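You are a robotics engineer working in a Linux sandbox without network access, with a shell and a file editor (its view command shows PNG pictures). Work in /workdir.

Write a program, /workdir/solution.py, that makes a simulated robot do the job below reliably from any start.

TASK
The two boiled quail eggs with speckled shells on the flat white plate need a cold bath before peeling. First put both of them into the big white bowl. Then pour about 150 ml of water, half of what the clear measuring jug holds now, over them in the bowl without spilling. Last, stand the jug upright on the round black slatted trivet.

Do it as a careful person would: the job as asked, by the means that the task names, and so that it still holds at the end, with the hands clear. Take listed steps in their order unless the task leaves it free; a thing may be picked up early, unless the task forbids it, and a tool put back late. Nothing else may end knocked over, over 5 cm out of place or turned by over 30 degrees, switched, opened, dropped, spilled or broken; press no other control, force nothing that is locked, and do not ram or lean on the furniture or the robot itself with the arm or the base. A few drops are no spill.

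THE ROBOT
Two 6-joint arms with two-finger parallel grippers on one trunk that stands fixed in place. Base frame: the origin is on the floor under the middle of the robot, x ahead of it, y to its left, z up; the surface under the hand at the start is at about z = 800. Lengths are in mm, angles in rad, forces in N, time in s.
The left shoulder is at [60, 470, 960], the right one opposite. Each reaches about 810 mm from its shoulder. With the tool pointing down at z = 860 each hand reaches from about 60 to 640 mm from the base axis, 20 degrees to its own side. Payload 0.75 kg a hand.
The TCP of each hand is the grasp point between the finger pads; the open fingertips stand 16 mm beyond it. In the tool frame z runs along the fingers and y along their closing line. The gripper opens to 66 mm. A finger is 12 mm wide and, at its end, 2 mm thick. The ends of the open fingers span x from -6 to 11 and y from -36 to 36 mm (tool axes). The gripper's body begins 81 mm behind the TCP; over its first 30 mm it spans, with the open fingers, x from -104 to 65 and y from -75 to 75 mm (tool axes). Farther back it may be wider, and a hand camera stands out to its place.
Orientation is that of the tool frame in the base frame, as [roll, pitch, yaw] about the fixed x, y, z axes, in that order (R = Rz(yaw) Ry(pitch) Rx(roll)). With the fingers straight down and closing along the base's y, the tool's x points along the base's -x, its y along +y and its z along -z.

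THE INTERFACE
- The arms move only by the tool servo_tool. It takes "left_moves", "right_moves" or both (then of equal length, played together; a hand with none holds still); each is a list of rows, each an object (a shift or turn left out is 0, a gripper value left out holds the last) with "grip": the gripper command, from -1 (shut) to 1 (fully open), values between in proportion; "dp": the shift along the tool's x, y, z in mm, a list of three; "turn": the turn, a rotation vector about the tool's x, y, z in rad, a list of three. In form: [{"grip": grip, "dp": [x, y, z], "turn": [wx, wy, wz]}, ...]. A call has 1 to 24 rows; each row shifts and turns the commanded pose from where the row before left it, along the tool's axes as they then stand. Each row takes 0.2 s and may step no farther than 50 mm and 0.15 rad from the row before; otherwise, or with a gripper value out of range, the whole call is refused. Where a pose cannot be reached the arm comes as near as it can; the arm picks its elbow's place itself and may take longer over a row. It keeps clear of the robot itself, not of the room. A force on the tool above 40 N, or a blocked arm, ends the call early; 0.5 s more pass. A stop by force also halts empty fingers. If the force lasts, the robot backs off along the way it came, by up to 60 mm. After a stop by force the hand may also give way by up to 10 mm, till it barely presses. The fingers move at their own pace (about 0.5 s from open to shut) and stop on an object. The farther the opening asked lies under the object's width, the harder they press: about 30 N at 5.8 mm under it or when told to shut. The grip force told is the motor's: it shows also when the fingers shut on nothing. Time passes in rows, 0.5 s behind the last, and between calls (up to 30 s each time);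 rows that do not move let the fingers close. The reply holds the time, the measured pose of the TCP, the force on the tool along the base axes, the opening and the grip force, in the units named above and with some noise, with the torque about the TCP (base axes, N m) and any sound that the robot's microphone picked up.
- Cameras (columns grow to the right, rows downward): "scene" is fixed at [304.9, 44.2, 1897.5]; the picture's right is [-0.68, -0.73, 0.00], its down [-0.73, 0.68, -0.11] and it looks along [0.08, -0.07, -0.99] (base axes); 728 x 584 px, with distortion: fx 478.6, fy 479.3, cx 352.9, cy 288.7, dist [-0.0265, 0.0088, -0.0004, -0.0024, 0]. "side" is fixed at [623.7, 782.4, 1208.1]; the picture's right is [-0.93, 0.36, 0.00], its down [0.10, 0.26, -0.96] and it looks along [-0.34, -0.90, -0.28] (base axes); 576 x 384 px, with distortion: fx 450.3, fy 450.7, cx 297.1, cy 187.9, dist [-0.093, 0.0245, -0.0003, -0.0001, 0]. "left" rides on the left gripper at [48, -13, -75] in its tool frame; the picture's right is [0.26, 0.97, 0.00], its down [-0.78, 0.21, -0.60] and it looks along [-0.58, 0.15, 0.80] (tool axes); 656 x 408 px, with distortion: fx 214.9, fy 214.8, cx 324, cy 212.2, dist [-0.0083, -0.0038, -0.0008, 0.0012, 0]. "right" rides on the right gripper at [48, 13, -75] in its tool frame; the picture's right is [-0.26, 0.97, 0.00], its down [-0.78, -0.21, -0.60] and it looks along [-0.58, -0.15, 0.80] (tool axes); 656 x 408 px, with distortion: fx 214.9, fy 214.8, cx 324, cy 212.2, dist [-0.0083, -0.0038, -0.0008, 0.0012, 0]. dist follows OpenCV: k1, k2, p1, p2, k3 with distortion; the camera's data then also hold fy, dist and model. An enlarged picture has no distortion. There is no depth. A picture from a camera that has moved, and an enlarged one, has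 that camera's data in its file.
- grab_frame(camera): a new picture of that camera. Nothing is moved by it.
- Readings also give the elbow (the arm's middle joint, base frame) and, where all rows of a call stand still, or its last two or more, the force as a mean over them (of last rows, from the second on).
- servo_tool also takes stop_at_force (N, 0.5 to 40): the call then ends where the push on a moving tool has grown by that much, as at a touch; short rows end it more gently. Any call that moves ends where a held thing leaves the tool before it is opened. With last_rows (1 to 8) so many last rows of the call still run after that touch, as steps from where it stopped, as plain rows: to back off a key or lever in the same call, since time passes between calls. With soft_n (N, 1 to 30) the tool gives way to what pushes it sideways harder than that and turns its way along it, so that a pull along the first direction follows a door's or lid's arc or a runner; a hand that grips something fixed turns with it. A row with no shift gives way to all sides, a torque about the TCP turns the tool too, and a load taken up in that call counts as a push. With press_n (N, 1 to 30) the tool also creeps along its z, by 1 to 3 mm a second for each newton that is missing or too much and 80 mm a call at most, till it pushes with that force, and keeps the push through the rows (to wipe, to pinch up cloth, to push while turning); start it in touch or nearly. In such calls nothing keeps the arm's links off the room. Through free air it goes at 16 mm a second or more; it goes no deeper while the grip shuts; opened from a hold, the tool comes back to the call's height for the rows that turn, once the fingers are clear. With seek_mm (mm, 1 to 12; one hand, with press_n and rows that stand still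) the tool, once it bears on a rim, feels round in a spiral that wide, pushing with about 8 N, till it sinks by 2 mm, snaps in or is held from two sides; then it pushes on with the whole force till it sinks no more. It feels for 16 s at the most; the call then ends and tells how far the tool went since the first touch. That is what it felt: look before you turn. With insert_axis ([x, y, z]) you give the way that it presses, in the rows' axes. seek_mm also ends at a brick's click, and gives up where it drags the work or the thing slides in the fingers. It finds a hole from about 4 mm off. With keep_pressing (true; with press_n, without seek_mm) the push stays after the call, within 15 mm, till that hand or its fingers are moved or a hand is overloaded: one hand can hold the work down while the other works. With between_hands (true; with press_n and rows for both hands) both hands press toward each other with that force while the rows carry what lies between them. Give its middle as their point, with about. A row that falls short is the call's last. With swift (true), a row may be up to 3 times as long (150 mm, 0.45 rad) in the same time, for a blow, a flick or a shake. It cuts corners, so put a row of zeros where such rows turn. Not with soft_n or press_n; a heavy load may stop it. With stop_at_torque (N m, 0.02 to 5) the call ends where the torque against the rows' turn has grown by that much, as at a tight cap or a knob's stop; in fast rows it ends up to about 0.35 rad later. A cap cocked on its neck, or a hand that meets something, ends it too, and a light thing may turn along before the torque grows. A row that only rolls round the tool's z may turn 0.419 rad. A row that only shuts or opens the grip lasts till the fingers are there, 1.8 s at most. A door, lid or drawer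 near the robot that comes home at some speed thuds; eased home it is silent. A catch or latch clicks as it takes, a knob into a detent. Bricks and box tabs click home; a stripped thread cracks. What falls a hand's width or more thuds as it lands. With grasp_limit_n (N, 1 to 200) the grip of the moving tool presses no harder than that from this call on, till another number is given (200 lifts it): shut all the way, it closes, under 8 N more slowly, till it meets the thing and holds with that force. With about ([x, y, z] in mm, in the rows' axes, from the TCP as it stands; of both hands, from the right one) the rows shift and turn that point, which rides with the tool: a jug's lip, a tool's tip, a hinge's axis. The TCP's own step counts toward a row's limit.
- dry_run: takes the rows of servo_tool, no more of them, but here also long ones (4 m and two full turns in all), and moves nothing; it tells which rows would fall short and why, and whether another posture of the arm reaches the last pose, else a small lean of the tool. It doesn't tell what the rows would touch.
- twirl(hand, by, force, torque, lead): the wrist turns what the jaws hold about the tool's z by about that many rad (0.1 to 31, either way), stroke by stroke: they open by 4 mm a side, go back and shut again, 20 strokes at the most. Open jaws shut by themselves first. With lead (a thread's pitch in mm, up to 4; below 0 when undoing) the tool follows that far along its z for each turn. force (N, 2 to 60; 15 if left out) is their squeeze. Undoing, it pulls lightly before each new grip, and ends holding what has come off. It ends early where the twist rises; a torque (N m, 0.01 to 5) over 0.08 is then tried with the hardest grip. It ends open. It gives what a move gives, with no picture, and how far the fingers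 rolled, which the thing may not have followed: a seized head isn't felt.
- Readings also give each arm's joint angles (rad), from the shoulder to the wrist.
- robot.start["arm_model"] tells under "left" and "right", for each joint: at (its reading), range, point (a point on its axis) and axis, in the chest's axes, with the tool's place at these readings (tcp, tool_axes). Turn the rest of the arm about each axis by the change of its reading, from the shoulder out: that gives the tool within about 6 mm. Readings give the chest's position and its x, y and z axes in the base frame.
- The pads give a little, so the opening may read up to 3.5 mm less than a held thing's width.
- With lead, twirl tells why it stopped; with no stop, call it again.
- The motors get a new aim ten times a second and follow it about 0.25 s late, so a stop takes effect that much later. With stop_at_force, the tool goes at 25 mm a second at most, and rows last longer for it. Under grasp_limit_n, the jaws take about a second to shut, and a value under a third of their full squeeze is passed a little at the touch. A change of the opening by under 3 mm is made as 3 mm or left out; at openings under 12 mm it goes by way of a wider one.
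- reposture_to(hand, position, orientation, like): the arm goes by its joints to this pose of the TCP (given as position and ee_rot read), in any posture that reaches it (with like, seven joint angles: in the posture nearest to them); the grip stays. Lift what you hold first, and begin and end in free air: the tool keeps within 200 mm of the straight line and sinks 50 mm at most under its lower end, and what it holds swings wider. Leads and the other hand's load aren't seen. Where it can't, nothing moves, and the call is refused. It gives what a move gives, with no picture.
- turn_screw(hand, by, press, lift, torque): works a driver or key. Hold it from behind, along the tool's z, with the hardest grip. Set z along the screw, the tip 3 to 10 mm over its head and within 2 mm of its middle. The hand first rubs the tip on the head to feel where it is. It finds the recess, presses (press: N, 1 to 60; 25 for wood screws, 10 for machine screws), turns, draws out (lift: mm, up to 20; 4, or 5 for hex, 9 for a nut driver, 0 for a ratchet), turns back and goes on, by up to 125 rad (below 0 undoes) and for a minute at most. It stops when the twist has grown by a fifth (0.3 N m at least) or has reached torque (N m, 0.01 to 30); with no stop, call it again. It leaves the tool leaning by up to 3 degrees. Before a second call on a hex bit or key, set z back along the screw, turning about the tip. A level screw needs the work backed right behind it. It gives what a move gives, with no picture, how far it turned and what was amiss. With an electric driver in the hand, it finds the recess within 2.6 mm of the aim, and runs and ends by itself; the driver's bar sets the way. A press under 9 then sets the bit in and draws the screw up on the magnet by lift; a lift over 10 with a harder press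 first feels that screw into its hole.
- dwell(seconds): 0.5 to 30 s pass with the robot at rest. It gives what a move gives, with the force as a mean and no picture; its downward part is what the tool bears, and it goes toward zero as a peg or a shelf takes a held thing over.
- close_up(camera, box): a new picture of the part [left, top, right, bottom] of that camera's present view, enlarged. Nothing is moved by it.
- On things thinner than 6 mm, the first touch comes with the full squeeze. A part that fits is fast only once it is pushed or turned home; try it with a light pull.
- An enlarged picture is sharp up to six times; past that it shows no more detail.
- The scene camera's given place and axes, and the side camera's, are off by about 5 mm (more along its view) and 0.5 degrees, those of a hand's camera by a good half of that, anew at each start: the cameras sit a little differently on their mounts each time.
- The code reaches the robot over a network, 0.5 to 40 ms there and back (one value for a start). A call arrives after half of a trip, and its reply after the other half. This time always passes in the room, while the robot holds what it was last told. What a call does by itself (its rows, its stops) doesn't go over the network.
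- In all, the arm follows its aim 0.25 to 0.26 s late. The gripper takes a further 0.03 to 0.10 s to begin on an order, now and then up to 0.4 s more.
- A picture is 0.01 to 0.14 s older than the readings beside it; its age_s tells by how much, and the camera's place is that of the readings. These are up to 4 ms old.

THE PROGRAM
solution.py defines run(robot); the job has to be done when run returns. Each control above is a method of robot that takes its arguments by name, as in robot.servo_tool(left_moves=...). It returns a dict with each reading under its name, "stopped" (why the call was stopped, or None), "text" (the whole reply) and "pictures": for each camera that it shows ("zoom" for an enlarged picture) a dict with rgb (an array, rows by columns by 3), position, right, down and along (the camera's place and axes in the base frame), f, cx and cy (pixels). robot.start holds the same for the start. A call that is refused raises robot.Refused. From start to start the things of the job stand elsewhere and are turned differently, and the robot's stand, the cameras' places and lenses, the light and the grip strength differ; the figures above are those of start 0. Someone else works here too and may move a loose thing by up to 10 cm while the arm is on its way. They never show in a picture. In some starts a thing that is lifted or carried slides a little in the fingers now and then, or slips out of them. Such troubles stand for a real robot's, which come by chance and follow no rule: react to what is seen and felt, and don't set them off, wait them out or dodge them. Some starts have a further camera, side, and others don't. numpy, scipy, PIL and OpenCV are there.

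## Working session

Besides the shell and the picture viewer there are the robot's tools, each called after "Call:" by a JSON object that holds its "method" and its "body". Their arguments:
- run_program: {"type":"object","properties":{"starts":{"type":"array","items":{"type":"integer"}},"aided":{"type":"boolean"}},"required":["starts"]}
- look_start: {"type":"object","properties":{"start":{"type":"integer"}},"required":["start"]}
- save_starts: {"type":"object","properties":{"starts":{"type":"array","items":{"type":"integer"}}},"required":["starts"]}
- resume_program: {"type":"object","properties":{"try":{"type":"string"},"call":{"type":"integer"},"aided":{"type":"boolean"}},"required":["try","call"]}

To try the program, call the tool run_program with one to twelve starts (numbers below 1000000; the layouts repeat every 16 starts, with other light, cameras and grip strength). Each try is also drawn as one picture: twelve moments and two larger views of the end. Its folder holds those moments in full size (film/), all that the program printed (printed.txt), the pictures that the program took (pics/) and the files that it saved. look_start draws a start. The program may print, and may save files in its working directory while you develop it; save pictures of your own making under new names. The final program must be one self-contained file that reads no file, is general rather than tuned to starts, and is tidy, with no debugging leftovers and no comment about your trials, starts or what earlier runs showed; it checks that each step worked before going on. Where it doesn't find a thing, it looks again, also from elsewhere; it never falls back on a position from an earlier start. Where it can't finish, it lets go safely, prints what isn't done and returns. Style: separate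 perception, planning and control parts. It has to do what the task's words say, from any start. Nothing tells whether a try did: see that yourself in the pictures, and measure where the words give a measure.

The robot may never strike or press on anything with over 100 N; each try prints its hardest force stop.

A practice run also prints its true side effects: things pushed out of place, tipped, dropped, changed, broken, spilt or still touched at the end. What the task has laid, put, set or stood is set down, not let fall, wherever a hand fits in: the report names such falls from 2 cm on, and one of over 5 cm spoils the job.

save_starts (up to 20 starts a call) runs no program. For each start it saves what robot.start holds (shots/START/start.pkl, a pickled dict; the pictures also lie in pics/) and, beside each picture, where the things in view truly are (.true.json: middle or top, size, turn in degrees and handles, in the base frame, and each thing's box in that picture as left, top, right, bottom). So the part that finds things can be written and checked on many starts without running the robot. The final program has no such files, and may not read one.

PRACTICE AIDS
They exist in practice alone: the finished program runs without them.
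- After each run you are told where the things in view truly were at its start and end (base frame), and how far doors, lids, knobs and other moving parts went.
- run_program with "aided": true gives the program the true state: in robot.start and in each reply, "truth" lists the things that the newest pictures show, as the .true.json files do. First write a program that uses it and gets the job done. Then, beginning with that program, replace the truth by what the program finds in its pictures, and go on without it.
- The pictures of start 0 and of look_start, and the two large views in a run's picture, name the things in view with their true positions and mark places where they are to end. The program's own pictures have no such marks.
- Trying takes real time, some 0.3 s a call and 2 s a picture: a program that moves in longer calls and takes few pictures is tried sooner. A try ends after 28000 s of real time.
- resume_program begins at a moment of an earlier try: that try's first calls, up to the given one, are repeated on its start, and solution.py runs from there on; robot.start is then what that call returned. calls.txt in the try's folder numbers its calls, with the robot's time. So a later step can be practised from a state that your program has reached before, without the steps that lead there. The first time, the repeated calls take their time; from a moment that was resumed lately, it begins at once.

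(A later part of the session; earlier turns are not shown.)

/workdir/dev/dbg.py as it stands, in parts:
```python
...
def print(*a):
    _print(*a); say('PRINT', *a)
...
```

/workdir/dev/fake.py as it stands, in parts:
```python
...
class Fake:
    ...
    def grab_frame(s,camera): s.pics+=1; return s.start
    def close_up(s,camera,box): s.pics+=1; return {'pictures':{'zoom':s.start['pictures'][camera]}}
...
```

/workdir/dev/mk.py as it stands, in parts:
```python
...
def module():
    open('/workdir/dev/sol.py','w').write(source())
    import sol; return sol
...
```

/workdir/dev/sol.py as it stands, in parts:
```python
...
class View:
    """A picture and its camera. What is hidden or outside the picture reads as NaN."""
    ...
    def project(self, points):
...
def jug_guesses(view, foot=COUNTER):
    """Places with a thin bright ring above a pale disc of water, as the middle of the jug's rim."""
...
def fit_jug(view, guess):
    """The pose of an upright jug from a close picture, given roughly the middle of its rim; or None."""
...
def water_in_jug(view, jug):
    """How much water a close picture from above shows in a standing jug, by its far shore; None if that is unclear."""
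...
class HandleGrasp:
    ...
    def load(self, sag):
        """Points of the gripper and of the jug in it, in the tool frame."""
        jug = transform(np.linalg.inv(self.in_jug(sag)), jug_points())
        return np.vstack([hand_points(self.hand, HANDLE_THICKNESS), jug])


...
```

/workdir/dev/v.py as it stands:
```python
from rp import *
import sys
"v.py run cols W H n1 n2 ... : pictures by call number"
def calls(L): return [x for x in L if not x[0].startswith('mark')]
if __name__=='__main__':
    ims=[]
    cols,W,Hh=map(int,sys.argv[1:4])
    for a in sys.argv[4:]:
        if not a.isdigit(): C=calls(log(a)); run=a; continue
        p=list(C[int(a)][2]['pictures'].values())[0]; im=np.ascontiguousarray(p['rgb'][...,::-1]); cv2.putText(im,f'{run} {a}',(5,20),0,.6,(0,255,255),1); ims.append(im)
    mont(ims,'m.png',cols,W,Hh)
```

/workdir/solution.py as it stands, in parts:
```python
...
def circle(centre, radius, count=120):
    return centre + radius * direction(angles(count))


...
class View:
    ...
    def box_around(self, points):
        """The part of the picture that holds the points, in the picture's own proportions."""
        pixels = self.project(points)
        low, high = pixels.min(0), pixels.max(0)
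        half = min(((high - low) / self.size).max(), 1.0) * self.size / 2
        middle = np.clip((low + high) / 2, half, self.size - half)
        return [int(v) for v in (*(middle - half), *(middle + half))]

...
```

```bash
cd /workdir/dev; python mk.py; python fake.py 7 0,yaw 7,lift 7,pourstall,trivet,shallow 4,bowl 2>&1 | tail -30; python mk.py; wc -l ../solution.py; awk 'length>120' ../solution.py; cat mk.py; grep -n "open(\|import \|pickle\|print(" ../solution.py
```

```text
Done, with about 152 of 300 ml in the bowl.
   calls 138 pics 71 water 152 held [False, False] 8 s
== 7 {'lift': 1}
   egg let go [382. -60. 823.] from bowl 23
   egg let go [358. -20. 823.] from bowl 23
   FAULT lift
Looking again, because the right arm was stopped.
   jug let go [ 334. -310.  800.] gap 0
   jug let go [ 599. -112.  818.] gap 0
Done, with about 152 of 300 ml in the bowl.
   calls 155 pics 72 water 152 held [False, False] 4 s
== 7 {'pourstall': 1, 'trivet': 1, 'shallow': 1}
   egg let go [382. -60. 823.] from bowl 23
   egg let go [358. -20. 823.] from bowl 23
   FAULT shallow
   FAULT pourstall
Looking again, because the right arm was stopped.
   FAULT trivet
Looking again, because something has been moved.
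   jug let go [ 568. -173.  818.] gap 0
Done, with about 152 of 300 ml in the bowl.
   calls 128 pics 72 water 152 held [False, False] 3 s
== 4 {'bowl': 1}
   FAULT bowl
Looking again, because the dish is not under the hand.
   egg let go [ 438. -107.  823.] from bowl 32
   egg let go [429. -62. 830.] from bowl 20
   jug let go [ 616. -143.  818.] gap 0
Done, with about 152 of 300 ml in the bowl.
   calls 127 pics 67 water 152 held [False, False] 4 s
1971 ../solution.py
import glob,types,sys
def source(): return ''.join(open(f).read() for f in sorted(glob.glob('/workdir/dev/src/*.py')))
def module():
    open('/workdir/dev/sol.py','w').write(source())
    import sol; return sol
if __name__=='__main__':
    s=source()
    for f in sys.argv[1:]: s+='\n\n'+open(f).read()
    open('/workdir/solution.py','w').write(s.rstrip()+'\n')
6:import itertools
7:from collections import Counter
8:from contextlib import contextmanager, suppress
9:from dataclasses import dataclass, field, replace
10:from functools import cache
12:import cv2
13:import numpy as np
14:from scipy.ndimage import correlate1d, map_coordinates
15:from scipy.optimize import least_squares
16:from scipy.spatial.transform import Rotation
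1589:        print(f'Looking again, because {trouble}.')
1969:        print(f'Not done: {"; ".join(job.undone())}.')
1971:        print(f'Done, with about {job.poured:.0f} of {job.content:.0f} ml in the bowl.')
```

Call:
{"method": "run_program", "body": {"starts": [518,520,523,527,521,524,519,512,513,514,515,516]}}

```text
start 518: the program ran to its end; ended at 224 s after 172 calls; force stops 0; side effects: none; picture: runs/055_start518/film.png
truly, at the start (base frame, mm): quail egg middle [434.0, 87.0, 819.0], turned -112.0 degrees; serving bowl middle [370.0, -140.0, 850.0], turned -90.0 degrees; quail egg middle [352.0, 136.0, 819.0], turned -176.0 degrees; measuring jug middle [334.0, -424.0, 872.0], turned -19.0 degrees; trivet middle [694.0, -186.0, 809.0], turned -12.0 degrees; side plate middle [380.0, 100.0, 810.0], turned -90.0 degrees; right burner knob middle [539.0, 232.0, 851.0], turned to 0.0 degrees (shut 0.0, open 160.0); cup of peas middle [530.0, -440.0, 838.0], turned -90.0 degrees
truly, at the end (base frame, mm): quail egg middle [371.0, -122.0, 821.0], turned -95.0 degrees; serving bowl middle [370.0, -140.0, 850.0], turned -90.0 degrees; quail egg middle [381.0, -165.0, 821.0], turned -165.0 degrees; measuring jug middle [687.0, -192.0, 890.0], turned -124.0 degrees; trivet middle [694.0, -186.0, 809.0], turned -12.0 degrees
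truly, parts that move: right burner knob turns from 0 (shut) to 160 (open) degrees: 0 at the start, 0 to 0 on the way, 0 at the end; top counter unit drawer slides from 0 (shut) to 475 (open) mm: 0 at the start, 0 to 0 on the way, 0 at the end; second counter unit drawer slides from 0 (shut) to 475 (open) mm: 0 at the start, 0 to 0 on the way, 0 at the end; dial turns from 0 (shut) to 355 (open) degrees: 0 at the start, 0 to 0 on the way, 0 at the end
Done, with about 152 of 298 ml in the bowl.

start 520: the program ran to its end; ended at 245 s after 187 calls; force stops 0; side effects: none; picture: runs/055_start520/film.png
truly, at the start (base frame, mm): quail egg middle [422.0, 126.0, 819.0], turned -101.0 degrees; serving bowl middle [370.0, -140.0, 850.0], turned -90.0 degrees; quail egg middle [372.0, 114.0, 819.0], turned -139.0 degrees; measuring jug middle [337.0, -433.0, 872.0], turned -20.0 degrees; trivet middle [692.0, -216.0, 809.0], turned -4.0 degrees; side plate middle [380.0, 100.0, 810.0], turned -90.0 degrees; right burner knob middle [539.0, 232.0, 851.0], turned to 0.0 degrees (shut 0.0, open 160.0); cup of peas middle [530.0, -440.0, 838.0], turned -90.0 degrees
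truly, at the end (base frame, mm): quail egg middle [383.0, -158.0, 821.0], turned 126.0 degrees; serving bowl middle [370.0, -140.0, 850.0], turned -90.0 degrees; quail egg middle [349.0, -134.0, 821.0], turned -142.0 degrees; measuring jug middle [704.0, -227.0, 890.0], turned -117.0 degrees; trivet middle [692.0, -216.0, 809.0], turned -4.0 degrees
truly, parts that move: right burner knob turns from 0 (shut) to 160 (open) degrees: 0 at the start, 0 to 0 on the way, 0 at the end; top counter unit drawer slides from 0 (shut) to 475 (open) mm: 0 at the start, 0 to 0 on the way, 0 at the end; second counter unit drawer slides from 0 (shut) to 475 (open) mm: 0 at the start, 0 to 0 on the way, 0 at the end; dial turns from 0 (shut) to 355 (open) degrees: 0 at the start, 0 to 0 on the way, 0 at the end
Done, with about 157 of 298 ml in the bowl.

start 523: the program ran to its end; ended at 247 s after 182 calls; force stops 0; side effects: none; picture: runs/055_start523/film.png
truly, at the start (base frame, mm): quail egg middle [426.0, 230.0, 819.0], turned -99.0 degrees; serving bowl middle [381.0, -74.0, 850.0], turned -7.0 degrees; quail egg middle [348.0, 221.0, 819.0], turned 28.0 degrees; measuring jug middle [324.0, -338.0, 872.0], turned 101.0 degrees; trivet middle [647.0, -108.0, 809.0], turned -93.0 degrees; side plate middle [380.0, 200.0, 810.0], turned -90.0 degrees; cup of peas middle [530.0, -340.0, 838.0], turned -90.0 degrees; right burner knob middle [539.0, 332.0, 851.0], turned to 0.0 degrees (shut 0.0, open 160.0)
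truly, at the end (base frame, mm): quail egg middle [372.0, -54.0, 821.0], turned 119.0 degrees; serving bowl middle [381.0, -74.0, 850.0], turned -7.0 degrees; quail egg middle [402.0, -92.0, 821.0], turned 125.0 degrees; measuring jug middle [643.0, -109.0, 890.0], turned -173.0 degrees; trivet middle [647.0, -108.0, 809.0], turned -93.0 degrees
truly, parts that move: right burner knob turns from 0 (shut) to 160 (open) degrees: 0 at the start, 0 to 0 on the way, 0 at the end; top counter unit drawer slides from 0 (shut) to 475 (open) mm: 0 at the start, 0 to 0 on the way, 0 at the end; second counter unit drawer slides from 0 (shut) to 475 (open) mm: 0 at the start, 0 to 0 on the way, 0 at the end; dial turns from 0 (shut) to 355 (open) degrees: 0 at the start, 0 to 0 on the way, 0 at the end
Done, with about 159 of 303 ml in the bowl.

start 527: the program ran to its end; ended at 233 s after 177 calls; force stops 0; side effects: none; picture: runs/055_start527/film.png
truly, at the start (base frame, mm): quail egg middle [415.0, 275.0, 819.0], turned -144.0 degrees; serving bowl middle [370.0, 10.0, 850.0], turned -90.0 degrees; quail egg middle [358.0, 301.0, 819.0], turned 112.0 degrees; measuring jug middle [365.0, -242.0, 872.0], turned -146.0 degrees; trivet middle [628.0, -37.0, 809.0], turned -7.0 degrees; side plate middle [380.0, 250.0, 810.0], turned -90.0 degrees; right burner knob middle [539.0, 382.0, 851.0], turned to 0.0 degrees (shut 0.0, open 160.0); cup of peas middle [530.0, -290.0, 838.0], turned -90.0 degrees
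truly, at the end (base frame, mm): quail egg middle [357.0, 27.0, 821.0], turned -54.0 degrees; serving bowl middle [370.0, 10.0, 850.0], turned -90.0 degrees; quail egg middle [385.0, -11.0, 821.0], turned -54.0 degrees; measuring jug middle [631.0, -46.0, 890.0], turned -101.0 degrees; trivet middle [628.0, -37.0, 809.0], turned -6.0 degrees
truly, parts that move: right burner knob turns from 0 (shut) to 160 (open) degrees: 0 at the start, 0 to 0 on the way, 0 at the end; top counter unit drawer slides from 0 (shut) to 475 (open) mm: 0 at the start, 0 to 0 on the way, 0 at the end; second counter unit drawer slides from 0 (shut) to 475 (open) mm: 0 at the start, 0 to 0 on the way, 0 at the end; dial turns from 0 (shut) to 355 (open) degrees: 0 at the start, 0 to 0 on the way, 0 at the end
Done, with about 153 of 285 ml in the bowl.

start 521: the program ran to its end; ended at 252 s after 186 calls; force stops 0; side effects: none; picture: runs/055_start521/film.png
truly, at the start (base frame, mm): quail egg middle [325.0, 271.0, 819.0], turned -81.0 degrees; serving bowl middle [370.0, 60.0, 850.0], turned -90.0 degrees; quail egg middle [394.0, 243.0, 819.0], turned 32.0 degrees; measuring jug middle [362.0, -239.0, 872.0], turned 149.0 degrees; trivet middle [620.0, 20.0, 809.0], turned 0.0 degrees; side plate middle [380.0, 300.0, 810.0], turned -90.0 degrees; cup of peas middle [530.0, -240.0, 838.0], turned -90.0 degrees; right burner knob middle [539.0, 432.0, 851.0], turned to 0.0 degrees (shut 0.0, open 160.0)
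truly, at the end (base frame, mm): quail egg middle [351.0, 41.0, 821.0], turned 132.0 degrees; serving bowl middle [370.0, 60.0, 850.0], turned -90.0 degrees; quail egg middle [372.0, 86.0, 821.0], turned 86.0 degrees; measuring jug middle [600.0, 20.0, 890.0], turned 175.0 degrees; trivet middle [620.0, 20.0, 809.0], turned 0.0 degrees
truly, parts that move: right burner knob turns from 0 (shut) to 160 (open) degrees: 0 at the start, 0 to 0 on the way, 0 at the end; top counter unit drawer slides from 0 (shut) to 475 (open) mm: 0 at the start, 0 to 0 on the way, 0 at the end; second counter unit drawer slides from 0 (shut) to 475 (open) mm: 0 at the start, 0 to 0 on the way, 0 at the end; dial turns from 0 (shut) to 355 (open) degrees: 0 at the start, 0 to 0 on the way, 0 at the end
Done, with about 153 of 304 ml in the bowl.

start 524: the program ran to its end; ended at 242 s after 188 calls; force stops 0; side effects: none; picture: runs/055_start524/film.png
truly, at the start (base frame, mm): quail egg middle [426.0, 300.0, 819.0], turned -48.0 degrees; serving bowl middle [370.0, 60.0, 850.0], turned -90.0 degrees; quail egg middle [359.0, 248.0, 819.0], turned 81.0 degrees; measuring jug middle [340.0, -177.0, 872.0], turned 157.0 degrees; trivet middle [631.0, 22.0, 809.0], turned 84.0 degrees; side plate middle [380.0, 300.0, 810.0], turned -90.0 degrees; cup of peas middle [530.0, -240.0, 838.0], turned -90.0 degrees; right burner knob middle [539.0, 432.0, 851.0], turned to 0.0 degrees (shut 0.0, open 160.0)
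truly, at the end (base frame, mm): quail egg middle [359.0, 73.0, 821.0], turned -50.0 degrees; serving bowl middle [370.0, 60.0, 850.0], turned -90.0 degrees; quail egg middle [371.0, 34.0, 821.0], turned 115.0 degrees; measuring jug middle [618.0, 36.0, 890.0], turned 169.0 degrees; trivet middle [631.0, 22.0, 809.0], turned 84.0 degrees
truly, parts that move: right burner knob turns from 0 (shut) to 160 (open) degrees: 0 at the start, 0 to 0 on the way, 0 at the end; top counter unit drawer slides from 0 (shut) to 475 (open) mm: 0 at the start, 0 to 0 on the way, 0 at the end; second counter unit drawer slides from 0 (shut) to 475 (open) mm: 0 at the start, 0 to 0 on the way, 0 at the end; dial turns from 0 (shut) to 355 (open) degrees: 0 at the start, 0 to 0 on the way, 0 at the end
Done, with about 147 of 292 ml in the bowl.

start 519: the program ran to its end; ended at 222 s after 167 calls; force stops 0; side effects: none; picture: runs/055_start519/film.png
truly, at the start (base frame, mm): quail egg middle [379.0, 195.0, 819.0], turned -173.0 degrees; serving bowl middle [370.0, -40.0, 850.0], turned -90.0 degrees; quail egg middle [327.0, 177.0, 819.0], turned -141.0 degrees; measuring jug middle [336.0, -295.0, 872.0], turned 100.0 degrees; trivet middle [598.0, -108.0, 809.0], turned -1.0 degrees; side plate middle [380.0, 200.0, 810.0], turned -90.0 degrees; right burner knob middle [539.0, 332.0, 851.0], turned to 0.0 degrees (shut 0.0, open 160.0)
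truly, at the end (base frame, mm): quail egg middle [387.0, -62.0, 821.0], turned -64.0 degrees; serving bowl middle [370.0, -40.0, 850.0], turned -90.0 degrees; quail egg middle [352.0, -21.0, 821.0], turned 122.0 degrees; measuring jug middle [597.0, -87.0, 890.0], turned -172.0 degrees; trivet middle [598.0, -108.0, 809.0], turned -1.0 degrees
truly, parts that move: right burner knob turns from 0 (shut) to 160 (open) degrees: 0 at the start, 0 to 0 on the way, 0 at the end; top counter unit drawer slides from 0 (shut) to 475 (open) mm: 0 at the start, 0 to 0 on the way, 0 at the end; second counter unit drawer slides from 0 (shut) to 475 (open) mm: 0 at the start, 0 to 0 on the way, 0 at the end; dial turns from 0 (shut) to 355 (open) degrees: 0 at the start, 0 to 0 on the way, 0 at the end
Done, with about 156 of 314 ml in the bowl.

start 512: the program ran to its end; ended at 244 s after 184 calls; force stops 0; side effects: none; picture: runs/055_start512/film.png
truly, at the start (base frame, mm): quail egg middle [441.0, 195.0, 819.0], turned -128.0 degrees; serving bowl middle [363.0, -56.0, 850.0], turned 1.0 degrees; quail egg middle [364.0, 260.0, 819.0], turned 88.0 degrees; measuring jug middle [290.0, -310.0, 872.0], turned -90.0 degrees; trivet middle [651.0, -71.0, 809.0], turned -152.0 degrees; side plate middle [380.0, 200.0, 810.0], turned -90.0 degrees; right burner knob middle [539.0, 332.0, 851.0], turned to 0.0 degrees (shut 0.0, open 160.0); cup of peas middle [530.0, -340.0, 838.0], turned -90.0 degrees
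truly, at the end (base frame, mm): quail egg middle [358.0, -34.0, 821.0], turned -48.0 degrees; serving bowl middle [363.0, -56.0, 850.0], turned 1.0 degrees; quail egg middle [373.0, -73.0, 821.0], turned -93.0 degrees; measuring jug middle [635.0, -56.0, 890.0], turned 155.0 degrees; trivet middle [651.0, -71.0, 809.0], turned -152.0 degrees
truly, parts that move: right burner knob turns from 0 (shut) to 160 (open) degrees: 0 at the start, 0 to 0 on the way, 0 at the end; top counter unit drawer slides from 0 (shut) to 475 (open) mm: 0 at the start, 0 to 0 on the way, 0 at the end; second counter unit drawer slides from 0 (shut) to 475 (open) mm: 0 at the start, 0 to 0 on the way, 0 at the end; dial turns from 0 (shut) to 355 (open) degrees: 0 at the start, 0 to 0 on the way, 0 at the end
Done, with about 149 of 304 ml in the bowl.

start 513: the program ran to its end; ended at 344 s after 237 calls; force stops 0; side effects: none; picture: runs/055_start513/film.png
truly, at the start (base frame, mm): quail egg middle [402.0, 376.0, 819.0], turned -61.0 degrees; serving bowl middle [370.0, 160.0, 850.0], turned -90.0 degrees; quail egg middle [340.0, 392.0, 819.0], turned -142.0 degrees; measuring jug middle [359.0, -106.0, 872.0], turned 118.0 degrees; trivet middle [616.0, 128.0, 809.0], turned -1.0 degrees; side plate middle [380.0, 400.0, 810.0], turned -90.0 degrees; right burner knob middle [539.0, 532.0, 851.0], turned to 0.0 degrees (shut 0.0, open 160.0)
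truly, at the end (base frame, mm): quail egg middle [389.0, 179.0, 821.0], turned 133.0 degrees; serving bowl middle [370.0, 160.0, 850.0], turned -90.0 degrees; quail egg middle [362.0, 142.0, 821.0], turned -49.0 degrees; measuring jug middle [597.0, 133.0, 890.0], turned -111.0 degrees; trivet middle [616.0, 128.0, 809.0], turned -1.0 degrees
truly, parts that move: right burner knob turns from 0 (shut) to 160 (open) degrees: 0 at the start, 0 to 0 on the way, 0 at the end; top counter unit drawer slides from 0 (shut) to 475 (open) mm: 0 at the start, 0 to 0 on the way, 0 at the end; second counter unit drawer slides from 0 (shut) to 475 (open) mm: 0 at the start, 0 to 0 on the way, 0 at the end; dial turns from 0 (shut) to 355 (open) degrees: 0 at the start, 0 to 0 on the way, 0 at the end
Done, with about 154 of 309 ml in the bowl.

start 514: the program ran to its end; ended at 227 s after 176 calls; force stops 0; side effects: none; picture: runs/055_start514/film.png
truly, at the start (base frame, mm): quail egg middle [407.0, 80.0, 819.0], turned 60.0 degrees; serving bowl middle [370.0, -140.0, 850.0], turned -90.0 degrees; quail egg middle [343.0, 127.0, 819.0], turned -122.0 degrees; measuring jug middle [338.0, -384.0, 872.0], turned -104.0 degrees; trivet middle [638.0, -173.0, 809.0], turned -49.0 degrees; left burner knob middle [539.0, 600.0, 851.0], turned to 0.0 degrees (shut 0.0, open 160.0)
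truly, at the end (base frame, mm): quail egg middle [362.0, -118.0, 821.0], turned 72.0 degrees; serving bowl middle [370.0, -140.0, 850.0], turned -90.0 degrees; quail egg middle [383.0, -167.0, 821.0], turned -138.0 degrees; measuring jug middle [621.0, -166.0, 890.0], turned -178.0 degrees; trivet middle [638.0, -173.0, 809.0], turned -49.0 degrees
truly, parts that move: left burner knob turns from 0 (shut) to 160 (open) degrees: 0 at the start, 0 to 0 on the way, 0 at the end; right burner knob turns from 0 (shut) to 160 (open) degrees: 0 at the start, 0 to 0 on the way, 0 at the end; top counter unit drawer slides from 0 (shut) to 475 (open) mm: 0 at the start, 0 to 0 on the way, 0 at the end; second counter unit drawer slides from 0 (shut) to 475 (open) mm: 0 at the start, 0 to 0 on the way, 0 at the end; dial turns from 0 (shut) to 355 (open) degrees: 0 at the start, 0 to 0 on the way, 0 at the end
Done, with about 151 of 308 ml in the bowl.

start 515: the program ran to its end; ended at 225 s after 173 calls; force stops 0; side effects: none; picture: runs/055_start515/film.png
truly, at the start (base frame, mm): quail egg middle [486.0, 242.0, 819.0], turned -40.0 degrees; serving bowl middle [420.0, 10.0, 850.0], turned -90.0 degrees; quail egg middle [390.0, 213.0, 819.0], turned 86.0 degrees; measuring jug middle [396.0, -295.0, 872.0], turned 46.0 degrees; trivet middle [674.0, -79.0, 809.0], turned 8.0 degrees; side plate middle [430.0, 250.0, 810.0], turned -90.0 degrees
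truly, at the end (base frame, mm): quail egg middle [407.0, 28.0, 821.0], turned -51.0 degrees; serving bowl middle [420.0, 10.0, 850.0], turned -90.0 degrees; quail egg middle [440.0, -6.0, 821.0], turned 135.0 degrees; measuring jug middle [659.0, -71.0, 890.0], turned 167.0 degrees; trivet middle [674.0, -79.0, 809.0], turned 8.0 degrees
truly, parts that move: right burner knob turns from 0 (shut) to 160 (open) degrees: 0 at the start, 0 to 0 on the way, 0 at the end; top counter unit drawer slides from 0 (shut) to 475 (open) mm: 0 at the start, 0 to 0 on the way, 0 at the end; second counter unit drawer slides from 0 (shut) to 475 (open) mm: 0 at the start, 0 to 0 on the way, 0 at the end; dial turns from 0 (shut) to 355 (open) degrees: 0 at the start, 0 to 0 on the way, 0 at the end
Done, with about 158 of 292 ml in the bowl.

start 516: the program ran to its end; ended at 212 s after 167 calls; force stops 0; side effects: none; picture: runs/055_start516/film.png
truly, at the start (base frame, mm): quail egg middle [392.0, 219.0, 819.0], turned -23.0 degrees; serving bowl middle [370.0, -40.0, 850.0], turned -90.0 degrees; quail egg middle [389.0, 155.0, 819.0], turned -176.0 degrees; measuring jug middle [333.0, -348.0, 872.0], turned -69.0 degrees; trivet middle [621.0, -143.0, 809.0], turned 76.0 degrees; side plate middle [380.0, 200.0, 810.0], turned -90.0 degrees; right burner knob middle [539.0, 332.0, 851.0], turned to 0.0 degrees (shut 0.0, open 160.0)
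truly, at the end (base frame, mm): quail egg middle [388.0, -71.0, 821.0], turned -57.0 degrees; serving bowl middle [370.0, -40.0, 850.0], turned -90.0 degrees; quail egg middle [357.0, -17.0, 821.0], turned -75.0 degrees; measuring jug middle [625.0, -147.0, 890.0], turned -115.0 degrees; trivet middle [621.0, -143.0, 809.0], turned 76.0 degrees
truly, parts that move: right burner knob turns from 0 (shut) to 160 (open) degrees: 0 at the start, 0 to 0 on the way, 0 at the end; top counter unit drawer slides from 0 (shut) to 475 (open) mm: 0 at the start, 0 to 0 on the way, 0 at the end; second counter unit drawer slides from 0 (shut) to 475 (open) mm: 0 at the start, 0 to 0 on the way, 0 at the end; dial turns from 0 (shut) to 355 (open) degrees: 0 at the start, 0 to 0 on the way, 0 at the end
Done, with about 148 of 286 ml in the bowl.
```

View /workdir/runs/055_start513/film.png

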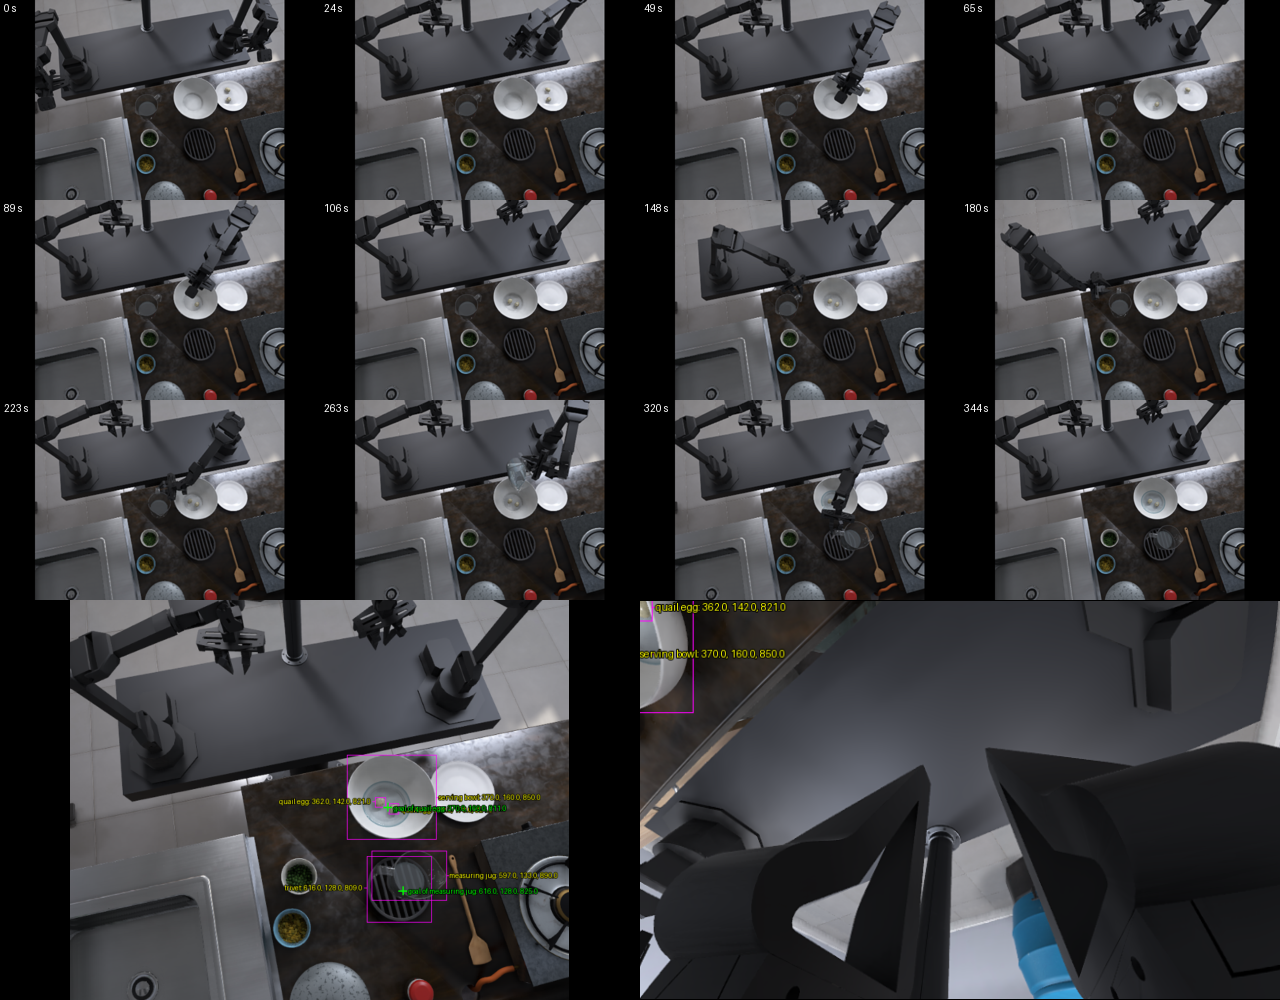

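```bash
cd /workdir; ls runs/055_start513 runs/055_start513/film; ls runs/055_start513/pics | tail -20; ls dev
```

```text
runs/055_start513:
calls.txt
film
film.png
pics
printed.txt
solution.py

runs/055_start513/film:
00_0s.png
01_24s.png
02_49s.png
03_65s.png
04_89s.png
05_106s.png
06_148s.png
07_180s.png
08_223s.png
09_263s.png
10_320s.png
11_344s.png
236_zoom.json
236_zoom.png
237_scene.json
237_scene.png
238_zoom.json
238_zoom.png
245_scene.json
245_scene.png
246_zoom.json
246_zoom.png
247_zoom.json
247_zoom.png
264_scene.json
264_scene.png
265_zoom.json
265_zoom.png
266_zoom.json
266_zoom.png
267_zoom.json
267_zoom.png
a.txt
b.txt
base.py
bw.py
cm.py
d1.py
d2.py
d3.py
dbg.py
dips.py
e1.py
e7.py
e8.py
ed.py
edit1.py
edit2.py
edit3.py
edit4.py
edit5.py
edit6.py
ex1.py
fake.py
force_relay.py
fs.py
g1.py
g2.py
g3.py
g4.py
g5.py
gs.py
h1.py
h2.py
h3.py
handerr.py
j1.py
j10.py
j11.py
j12.py
j13.py
j14.py
j15.py
j16.py
j17.py
j18.py
j19.py
j2.py
j20.py
j21.py
j22.py
j23.py
j24.py
j3.py
j4.py
j5.py
j6.py
j7.py
j8.py
j9.py
lagstat.py
ld.py
lg.py
m.png
m1.png
mk.py
mkx.py
mont.py
mount.pkl
mount2.pkl
mt1.py
mt2.py
mt3.py
mt4.py
mt5.py
mt6.py
mt7.py
mt8.py
mt9.py
o1.txt
o2.txt
ov.py
ov0.png
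ov1.png
ov2.png
ov2.py
ov3.png
overlay.py
ovs0.png
ovs1.png
pin.py
pin1.py
pt.py
rect.py
rect2.py
res.py
rim0.pkl
rim0.py
rp.py
sh.py
sol.py
src
src_old1
src_old10
src_old2
src_old3
src_old4
src_old5
src_old6
src_old7
src_old8
src_old9
stop.py
t1.py
t10.py
t11.py
t12.py
t13.py
t14.py
t15.py
t16.py
t17.py
t18.py
t19.py
t2.py
t20.py
t21.py
t22.py
t3.py
t4.py
t4b.py
t5.py
t6.py
t7.py
t8.py
t9.py
tr.sh
truth.pkl
tt.py
tw.py
v.py
var.py
vv.py
w1.py
w2.py
w3.py
water0.py
ww.py
x1.py
x2.py
x3.py
x4.py
xdeep.py
xh.py
xm.py
```

```bash
cd /workdir/dev; cat > fin.py <<'E'
import glob,json,sys,numpy as np,cv2,mk
from PIL import Image
S=mk.module()
tiles=[]
for d in sorted(glob.glob('/workdir/runs/%s_start*'%sys.argv[1])):
    zs=sorted(glob.glob(d+'/pics/*_zoom.png'))
    def view(p):
        j=json.load(open(p[:-4]+'.json')); j['rgb']=np.array(Image.open(p).convert('RGB')); return S.View(j)
    sc=view(sorted(glob.glob(d+'/pics/*_scene.png'))[-1])
    tr=None
    left=None
    for p in zs[-4:-1][::-1]:
        v=view(p)
        for g in S.jug_guesses(sc,S.TRIVET_TOP):
            px=v.project(g[None])[0]
            if np.linalg.norm(px-v.size/2)<0.25*v.size[1]:
                jug=S.fit_jug(v,g)
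                if jug is not None: left=S.water_in_jug(v,jug); jp=p; break
        if left: break
    print(d[-3:],open(d+'/printed.txt').read().strip().splitlines()[-1],'| left in jug',left and round(left))
    a=cv2.resize(cv2.imread(zs[-1]),(300,240)); b=cv2.resize(cv2.imread(jp if left else zs[-2]),(300,240))
    t=np.hstack([a,b]); cv2.putText(t,d[-3:],(4,20),0,0.7,(0,255,255),2); tiles.append(t)
while len(tiles)%3: tiles.append(np.zeros_like(tiles[0]))
cv2.imwrite('m.png',np.vstack([np.hstack(tiles[i:i+3]) for i in range(0,len(tiles),3)]))
E
python fin.py 055
```

```text
512 Done, with about 149 of 304 ml in the bowl. | left in jug 181
513 Done, with about 154 of 309 ml in the bowl. | left in jug 156
514 Done, with about 151 of 308 ml in the bowl. | left in jug 168
515 Done, with about 158 of 292 ml in the bowl. | left in jug 185
516 Done, with about 148 of 286 ml in the bowl. | left in jug 137
518 Done, with about 152 of 298 ml in the bowl. | left in jug 129
519 Done, with about 156 of 314 ml in the bowl. | left in jug 172
520 Done, with about 157 of 298 ml in the bowl. | left in jug 152
521 Done, with about 153 of 304 ml in the bowl. | left in jug 165
523 Done, with about 159 of 303 ml in the bowl. | left in jug 163
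524 Done, with about 147 of 292 ml in the bowl. | left in jug 171
527 Done, with about 153 of 285 ml in the bowl. | left in jug 188
```

View /workdir/dev/m.png

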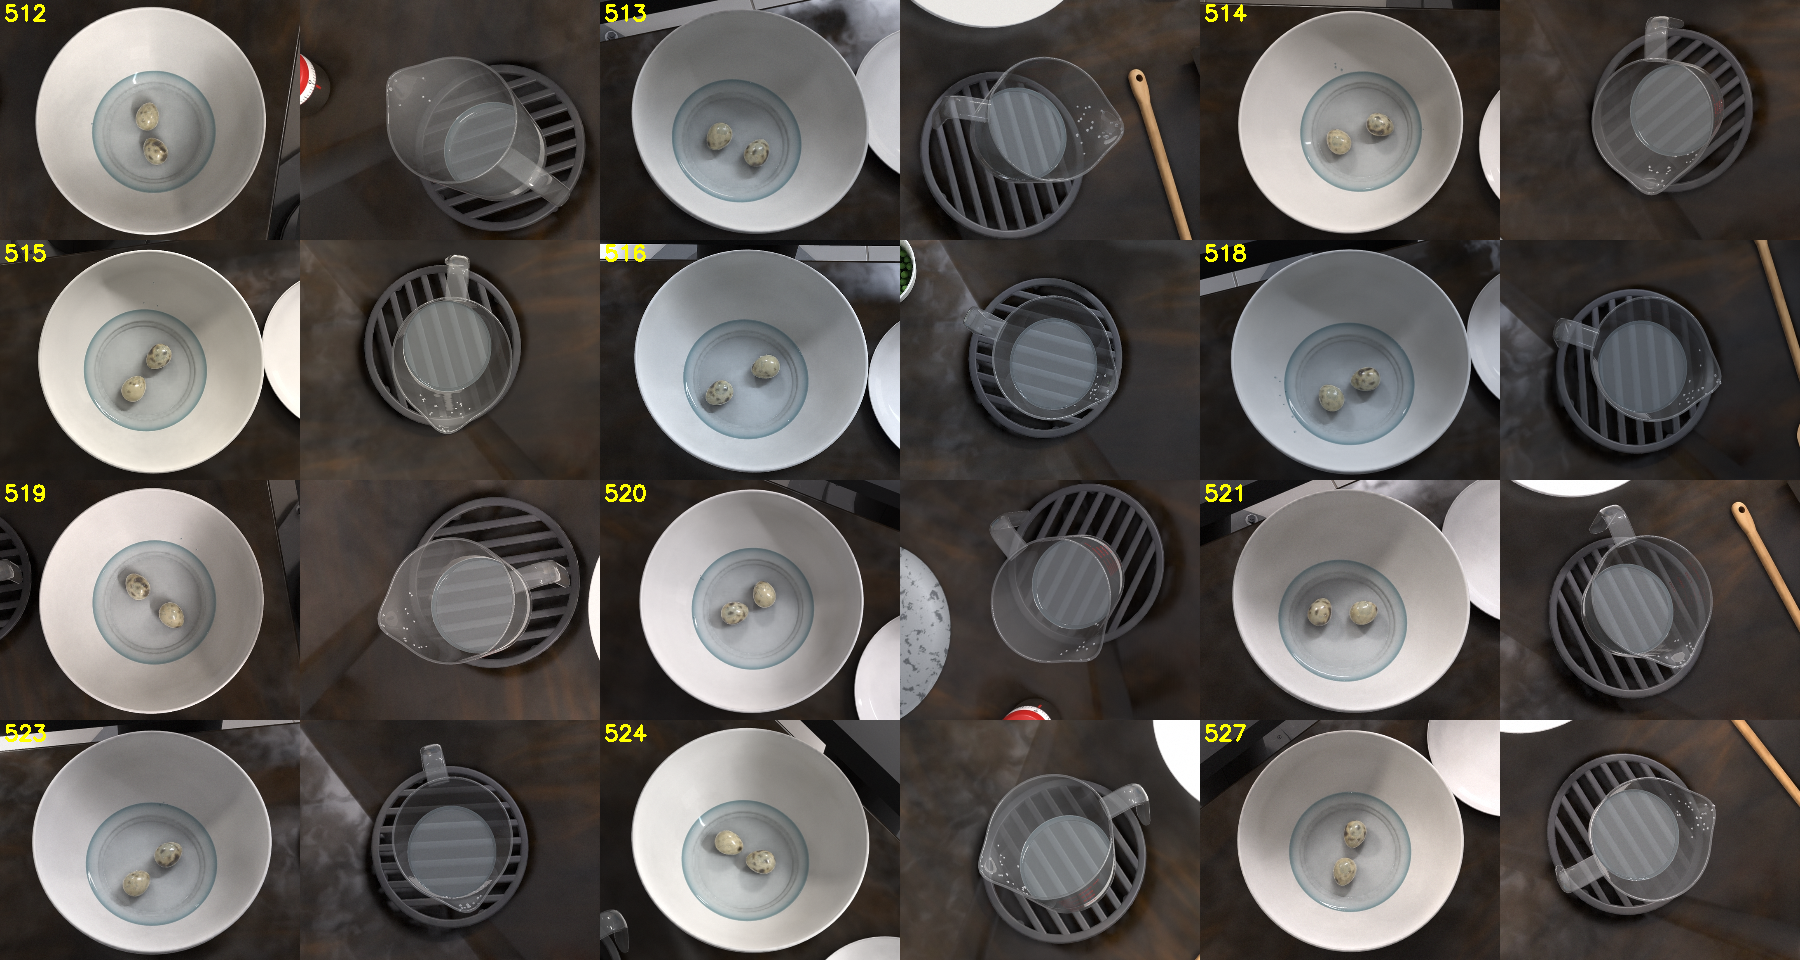

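```bash
cd /workdir; ls runs/055_start*/pics/000_side.png; for s in 527 515 512 524; do tail -3 runs/055_start$s/calls.txt; done; head -30 dev/w3.py; head -30 dev/bw.py; cp solution.py dev/final_055.py
```

```text
runs/055_start512/pics/000_side.png
runs/055_start513/pics/000_side.png
runs/055_start514/pics/000_side.png
runs/055_start515/pics/000_side.png
runs/055_start516/pics/000_side.png
runs/055_start518/pics/000_side.png
runs/055_start519/pics/000_side.png
runs/055_start520/pics/000_side.png
runs/055_start521/pics/000_side.png
runs/055_start523/pics/000_side.png
runs/055_start524/pics/000_side.png
runs/055_start527/pics/000_side.png
175 232.7 s close_up
176 232.9 s close_up
177 233.2 s close_up
171 225.0 s close_up
172 225.2 s close_up
173 225.5 s close_up
182 243.2 s close_up
183 243.4 s close_up
184 243.6 s close_up
186 241.7 s close_up
187 241.9 s close_up
188 242.1 s close_up
from w2 import *
import sys
for run in sys.argv[1:]:
    print(run,' '.join(f"{water_in_bowl(v,b) or 0:.0f}" for k,v,b in waters(run)))
"bowl position through a run"
from v import *
run=sys.argv[1]; L=log(run); b=None; i=-1
for n,kw,r in L:
    if n=='mark:survey': b=kw['world']['bowl']
    if n.startswith('mark'): continue
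    i+=1
    if n=='grab_frame' and kw['camera']=='scene' and b is not None:
        f=S.find_white_disc(S.View(r['pictures']['scene']),S.BOWL_RADIUS,S.BOWL_RIM,near=b); print(i,None if f is None else f.round(1))
    if n=='close_up' and b is not None and i>int(sys.argv[2]):
        f=S.find_white_disc(S.View(r['pictures']['zoom']),S.BOWL_RADIUS,S.BOWL_RIM,near=b)
        if f is not None: print(i,'zoom',f.round(1))
```

```bash
cd /workdir; cat > dev/probe.py <<'E'


def run(robot):
    view = View(robot.grab_frame(camera='side')['pictures']['side'])
    for c in PLACES:
        pts = np.vstack([circle(np.array([c[0], c[1], z], float), 80, 16) for z in (800, 970)])
        robot.close_up(camera='side', box=view.box_around(pts))
        pts = np.vstack([circle(np.array([c[0], c[1], z], float), 55, 16) for z in (810, 870)])
        robot.close_up(camera='side', box=view.box_around(pts))


PLACES = [(631, -46), (365, -242)]
E
cd dev; python mk.py probe.py; tail -14 ../solution.py
```

```text
def run(robot):
    view = View(robot.grab_frame(camera='side')['pictures']['side'])
    for c in PLACES:
        pts = np.vstack([circle(np.array([c[0], c[1], z], float), 80, 16) for z in (800, 970)])
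        robot.close_up(camera='side', box=view.box_around(pts))
        pts = np.vstack([circle(np.array([c[0], c[1], z], float), 55, 16) for z in (810, 870)])
        robot.close_up(camera='side', box=view.box_around(pts))


PLACES = [(631, -46), (365, -242)]
```

Call:
{"method": "resume_program", "body": {"try": "055_start527", "call": 177}}

```text
start 527: the program ran to its end; ended at 233 s after 5 calls; force stops 0; side effects: none; picture: runs/056_start527/film.png
truly, at the start (base frame, mm): quail egg middle [415.0, 275.0, 819.0], turned -144.0 degrees; serving bowl middle [370.0, 10.0, 850.0], turned -90.0 degrees; quail egg middle [358.0, 301.0, 819.0], turned 112.0 degrees; measuring jug middle [365.0, -242.0, 872.0], turned -146.0 degrees; trivet middle [628.0, -37.0, 809.0], turned -7.0 degrees; side plate middle [380.0, 250.0, 810.0], turned -90.0 degrees; right burner knob middle [539.0, 382.0, 851.0], turned to 0.0 degrees (shut 0.0, open 160.0); cup of peas middle [530.0, -290.0, 838.0], turned -90.0 degrees
truly, at the end (base frame, mm): quail egg middle [357.0, 27.0, 821.0], turned -54.0 degrees; serving bowl middle [370.0, 10.0, 850.0], turned -90.0 degrees; quail egg middle [385.0, -11.0, 821.0], turned -54.0 degrees; measuring jug middle [631.0, -46.0, 890.0], turned -101.0 degrees; trivet middle [628.0, -37.0, 809.0], turned -6.0 degrees
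truly, parts that move: right burner knob turns from 0 (shut) to 160 (open) degrees: 0 at the start, 0 to 0 on the way, 0 at the end; dial turns from 0 (shut) to 355 (open) degrees: 0 at the start, 0 to 0 on the way, 0 at the end
```

```bash
cd /workdir; cp dev/final_055.py solution.py; ls runs/056_start527/pics; cd dev; python - <<'E'
import glob,cv2,numpy as np
zs=sorted(glob.glob('/workdir/runs/056_start527/pics/*_zoom.png'))
a=[cv2.resize(cv2.imread(z),(864,576)) for z in zs[-4:-2]]
s=cv2.resize(cv2.imread('/workdir/runs/055_start527/pics/000_side.png'),(1728,1152))[300:876]
cv2.imwrite('m.png',np.vstack([np.hstack(a),s]))
E
```

```text
206_zoom.json
206_zoom.png
207_side.json
207_side.png
208_zoom.json
208_zoom.png
209_zoom.json
209_zoom.png
210_zoom.json
210_zoom.png
211_zoom.json
211_zoom.png
```

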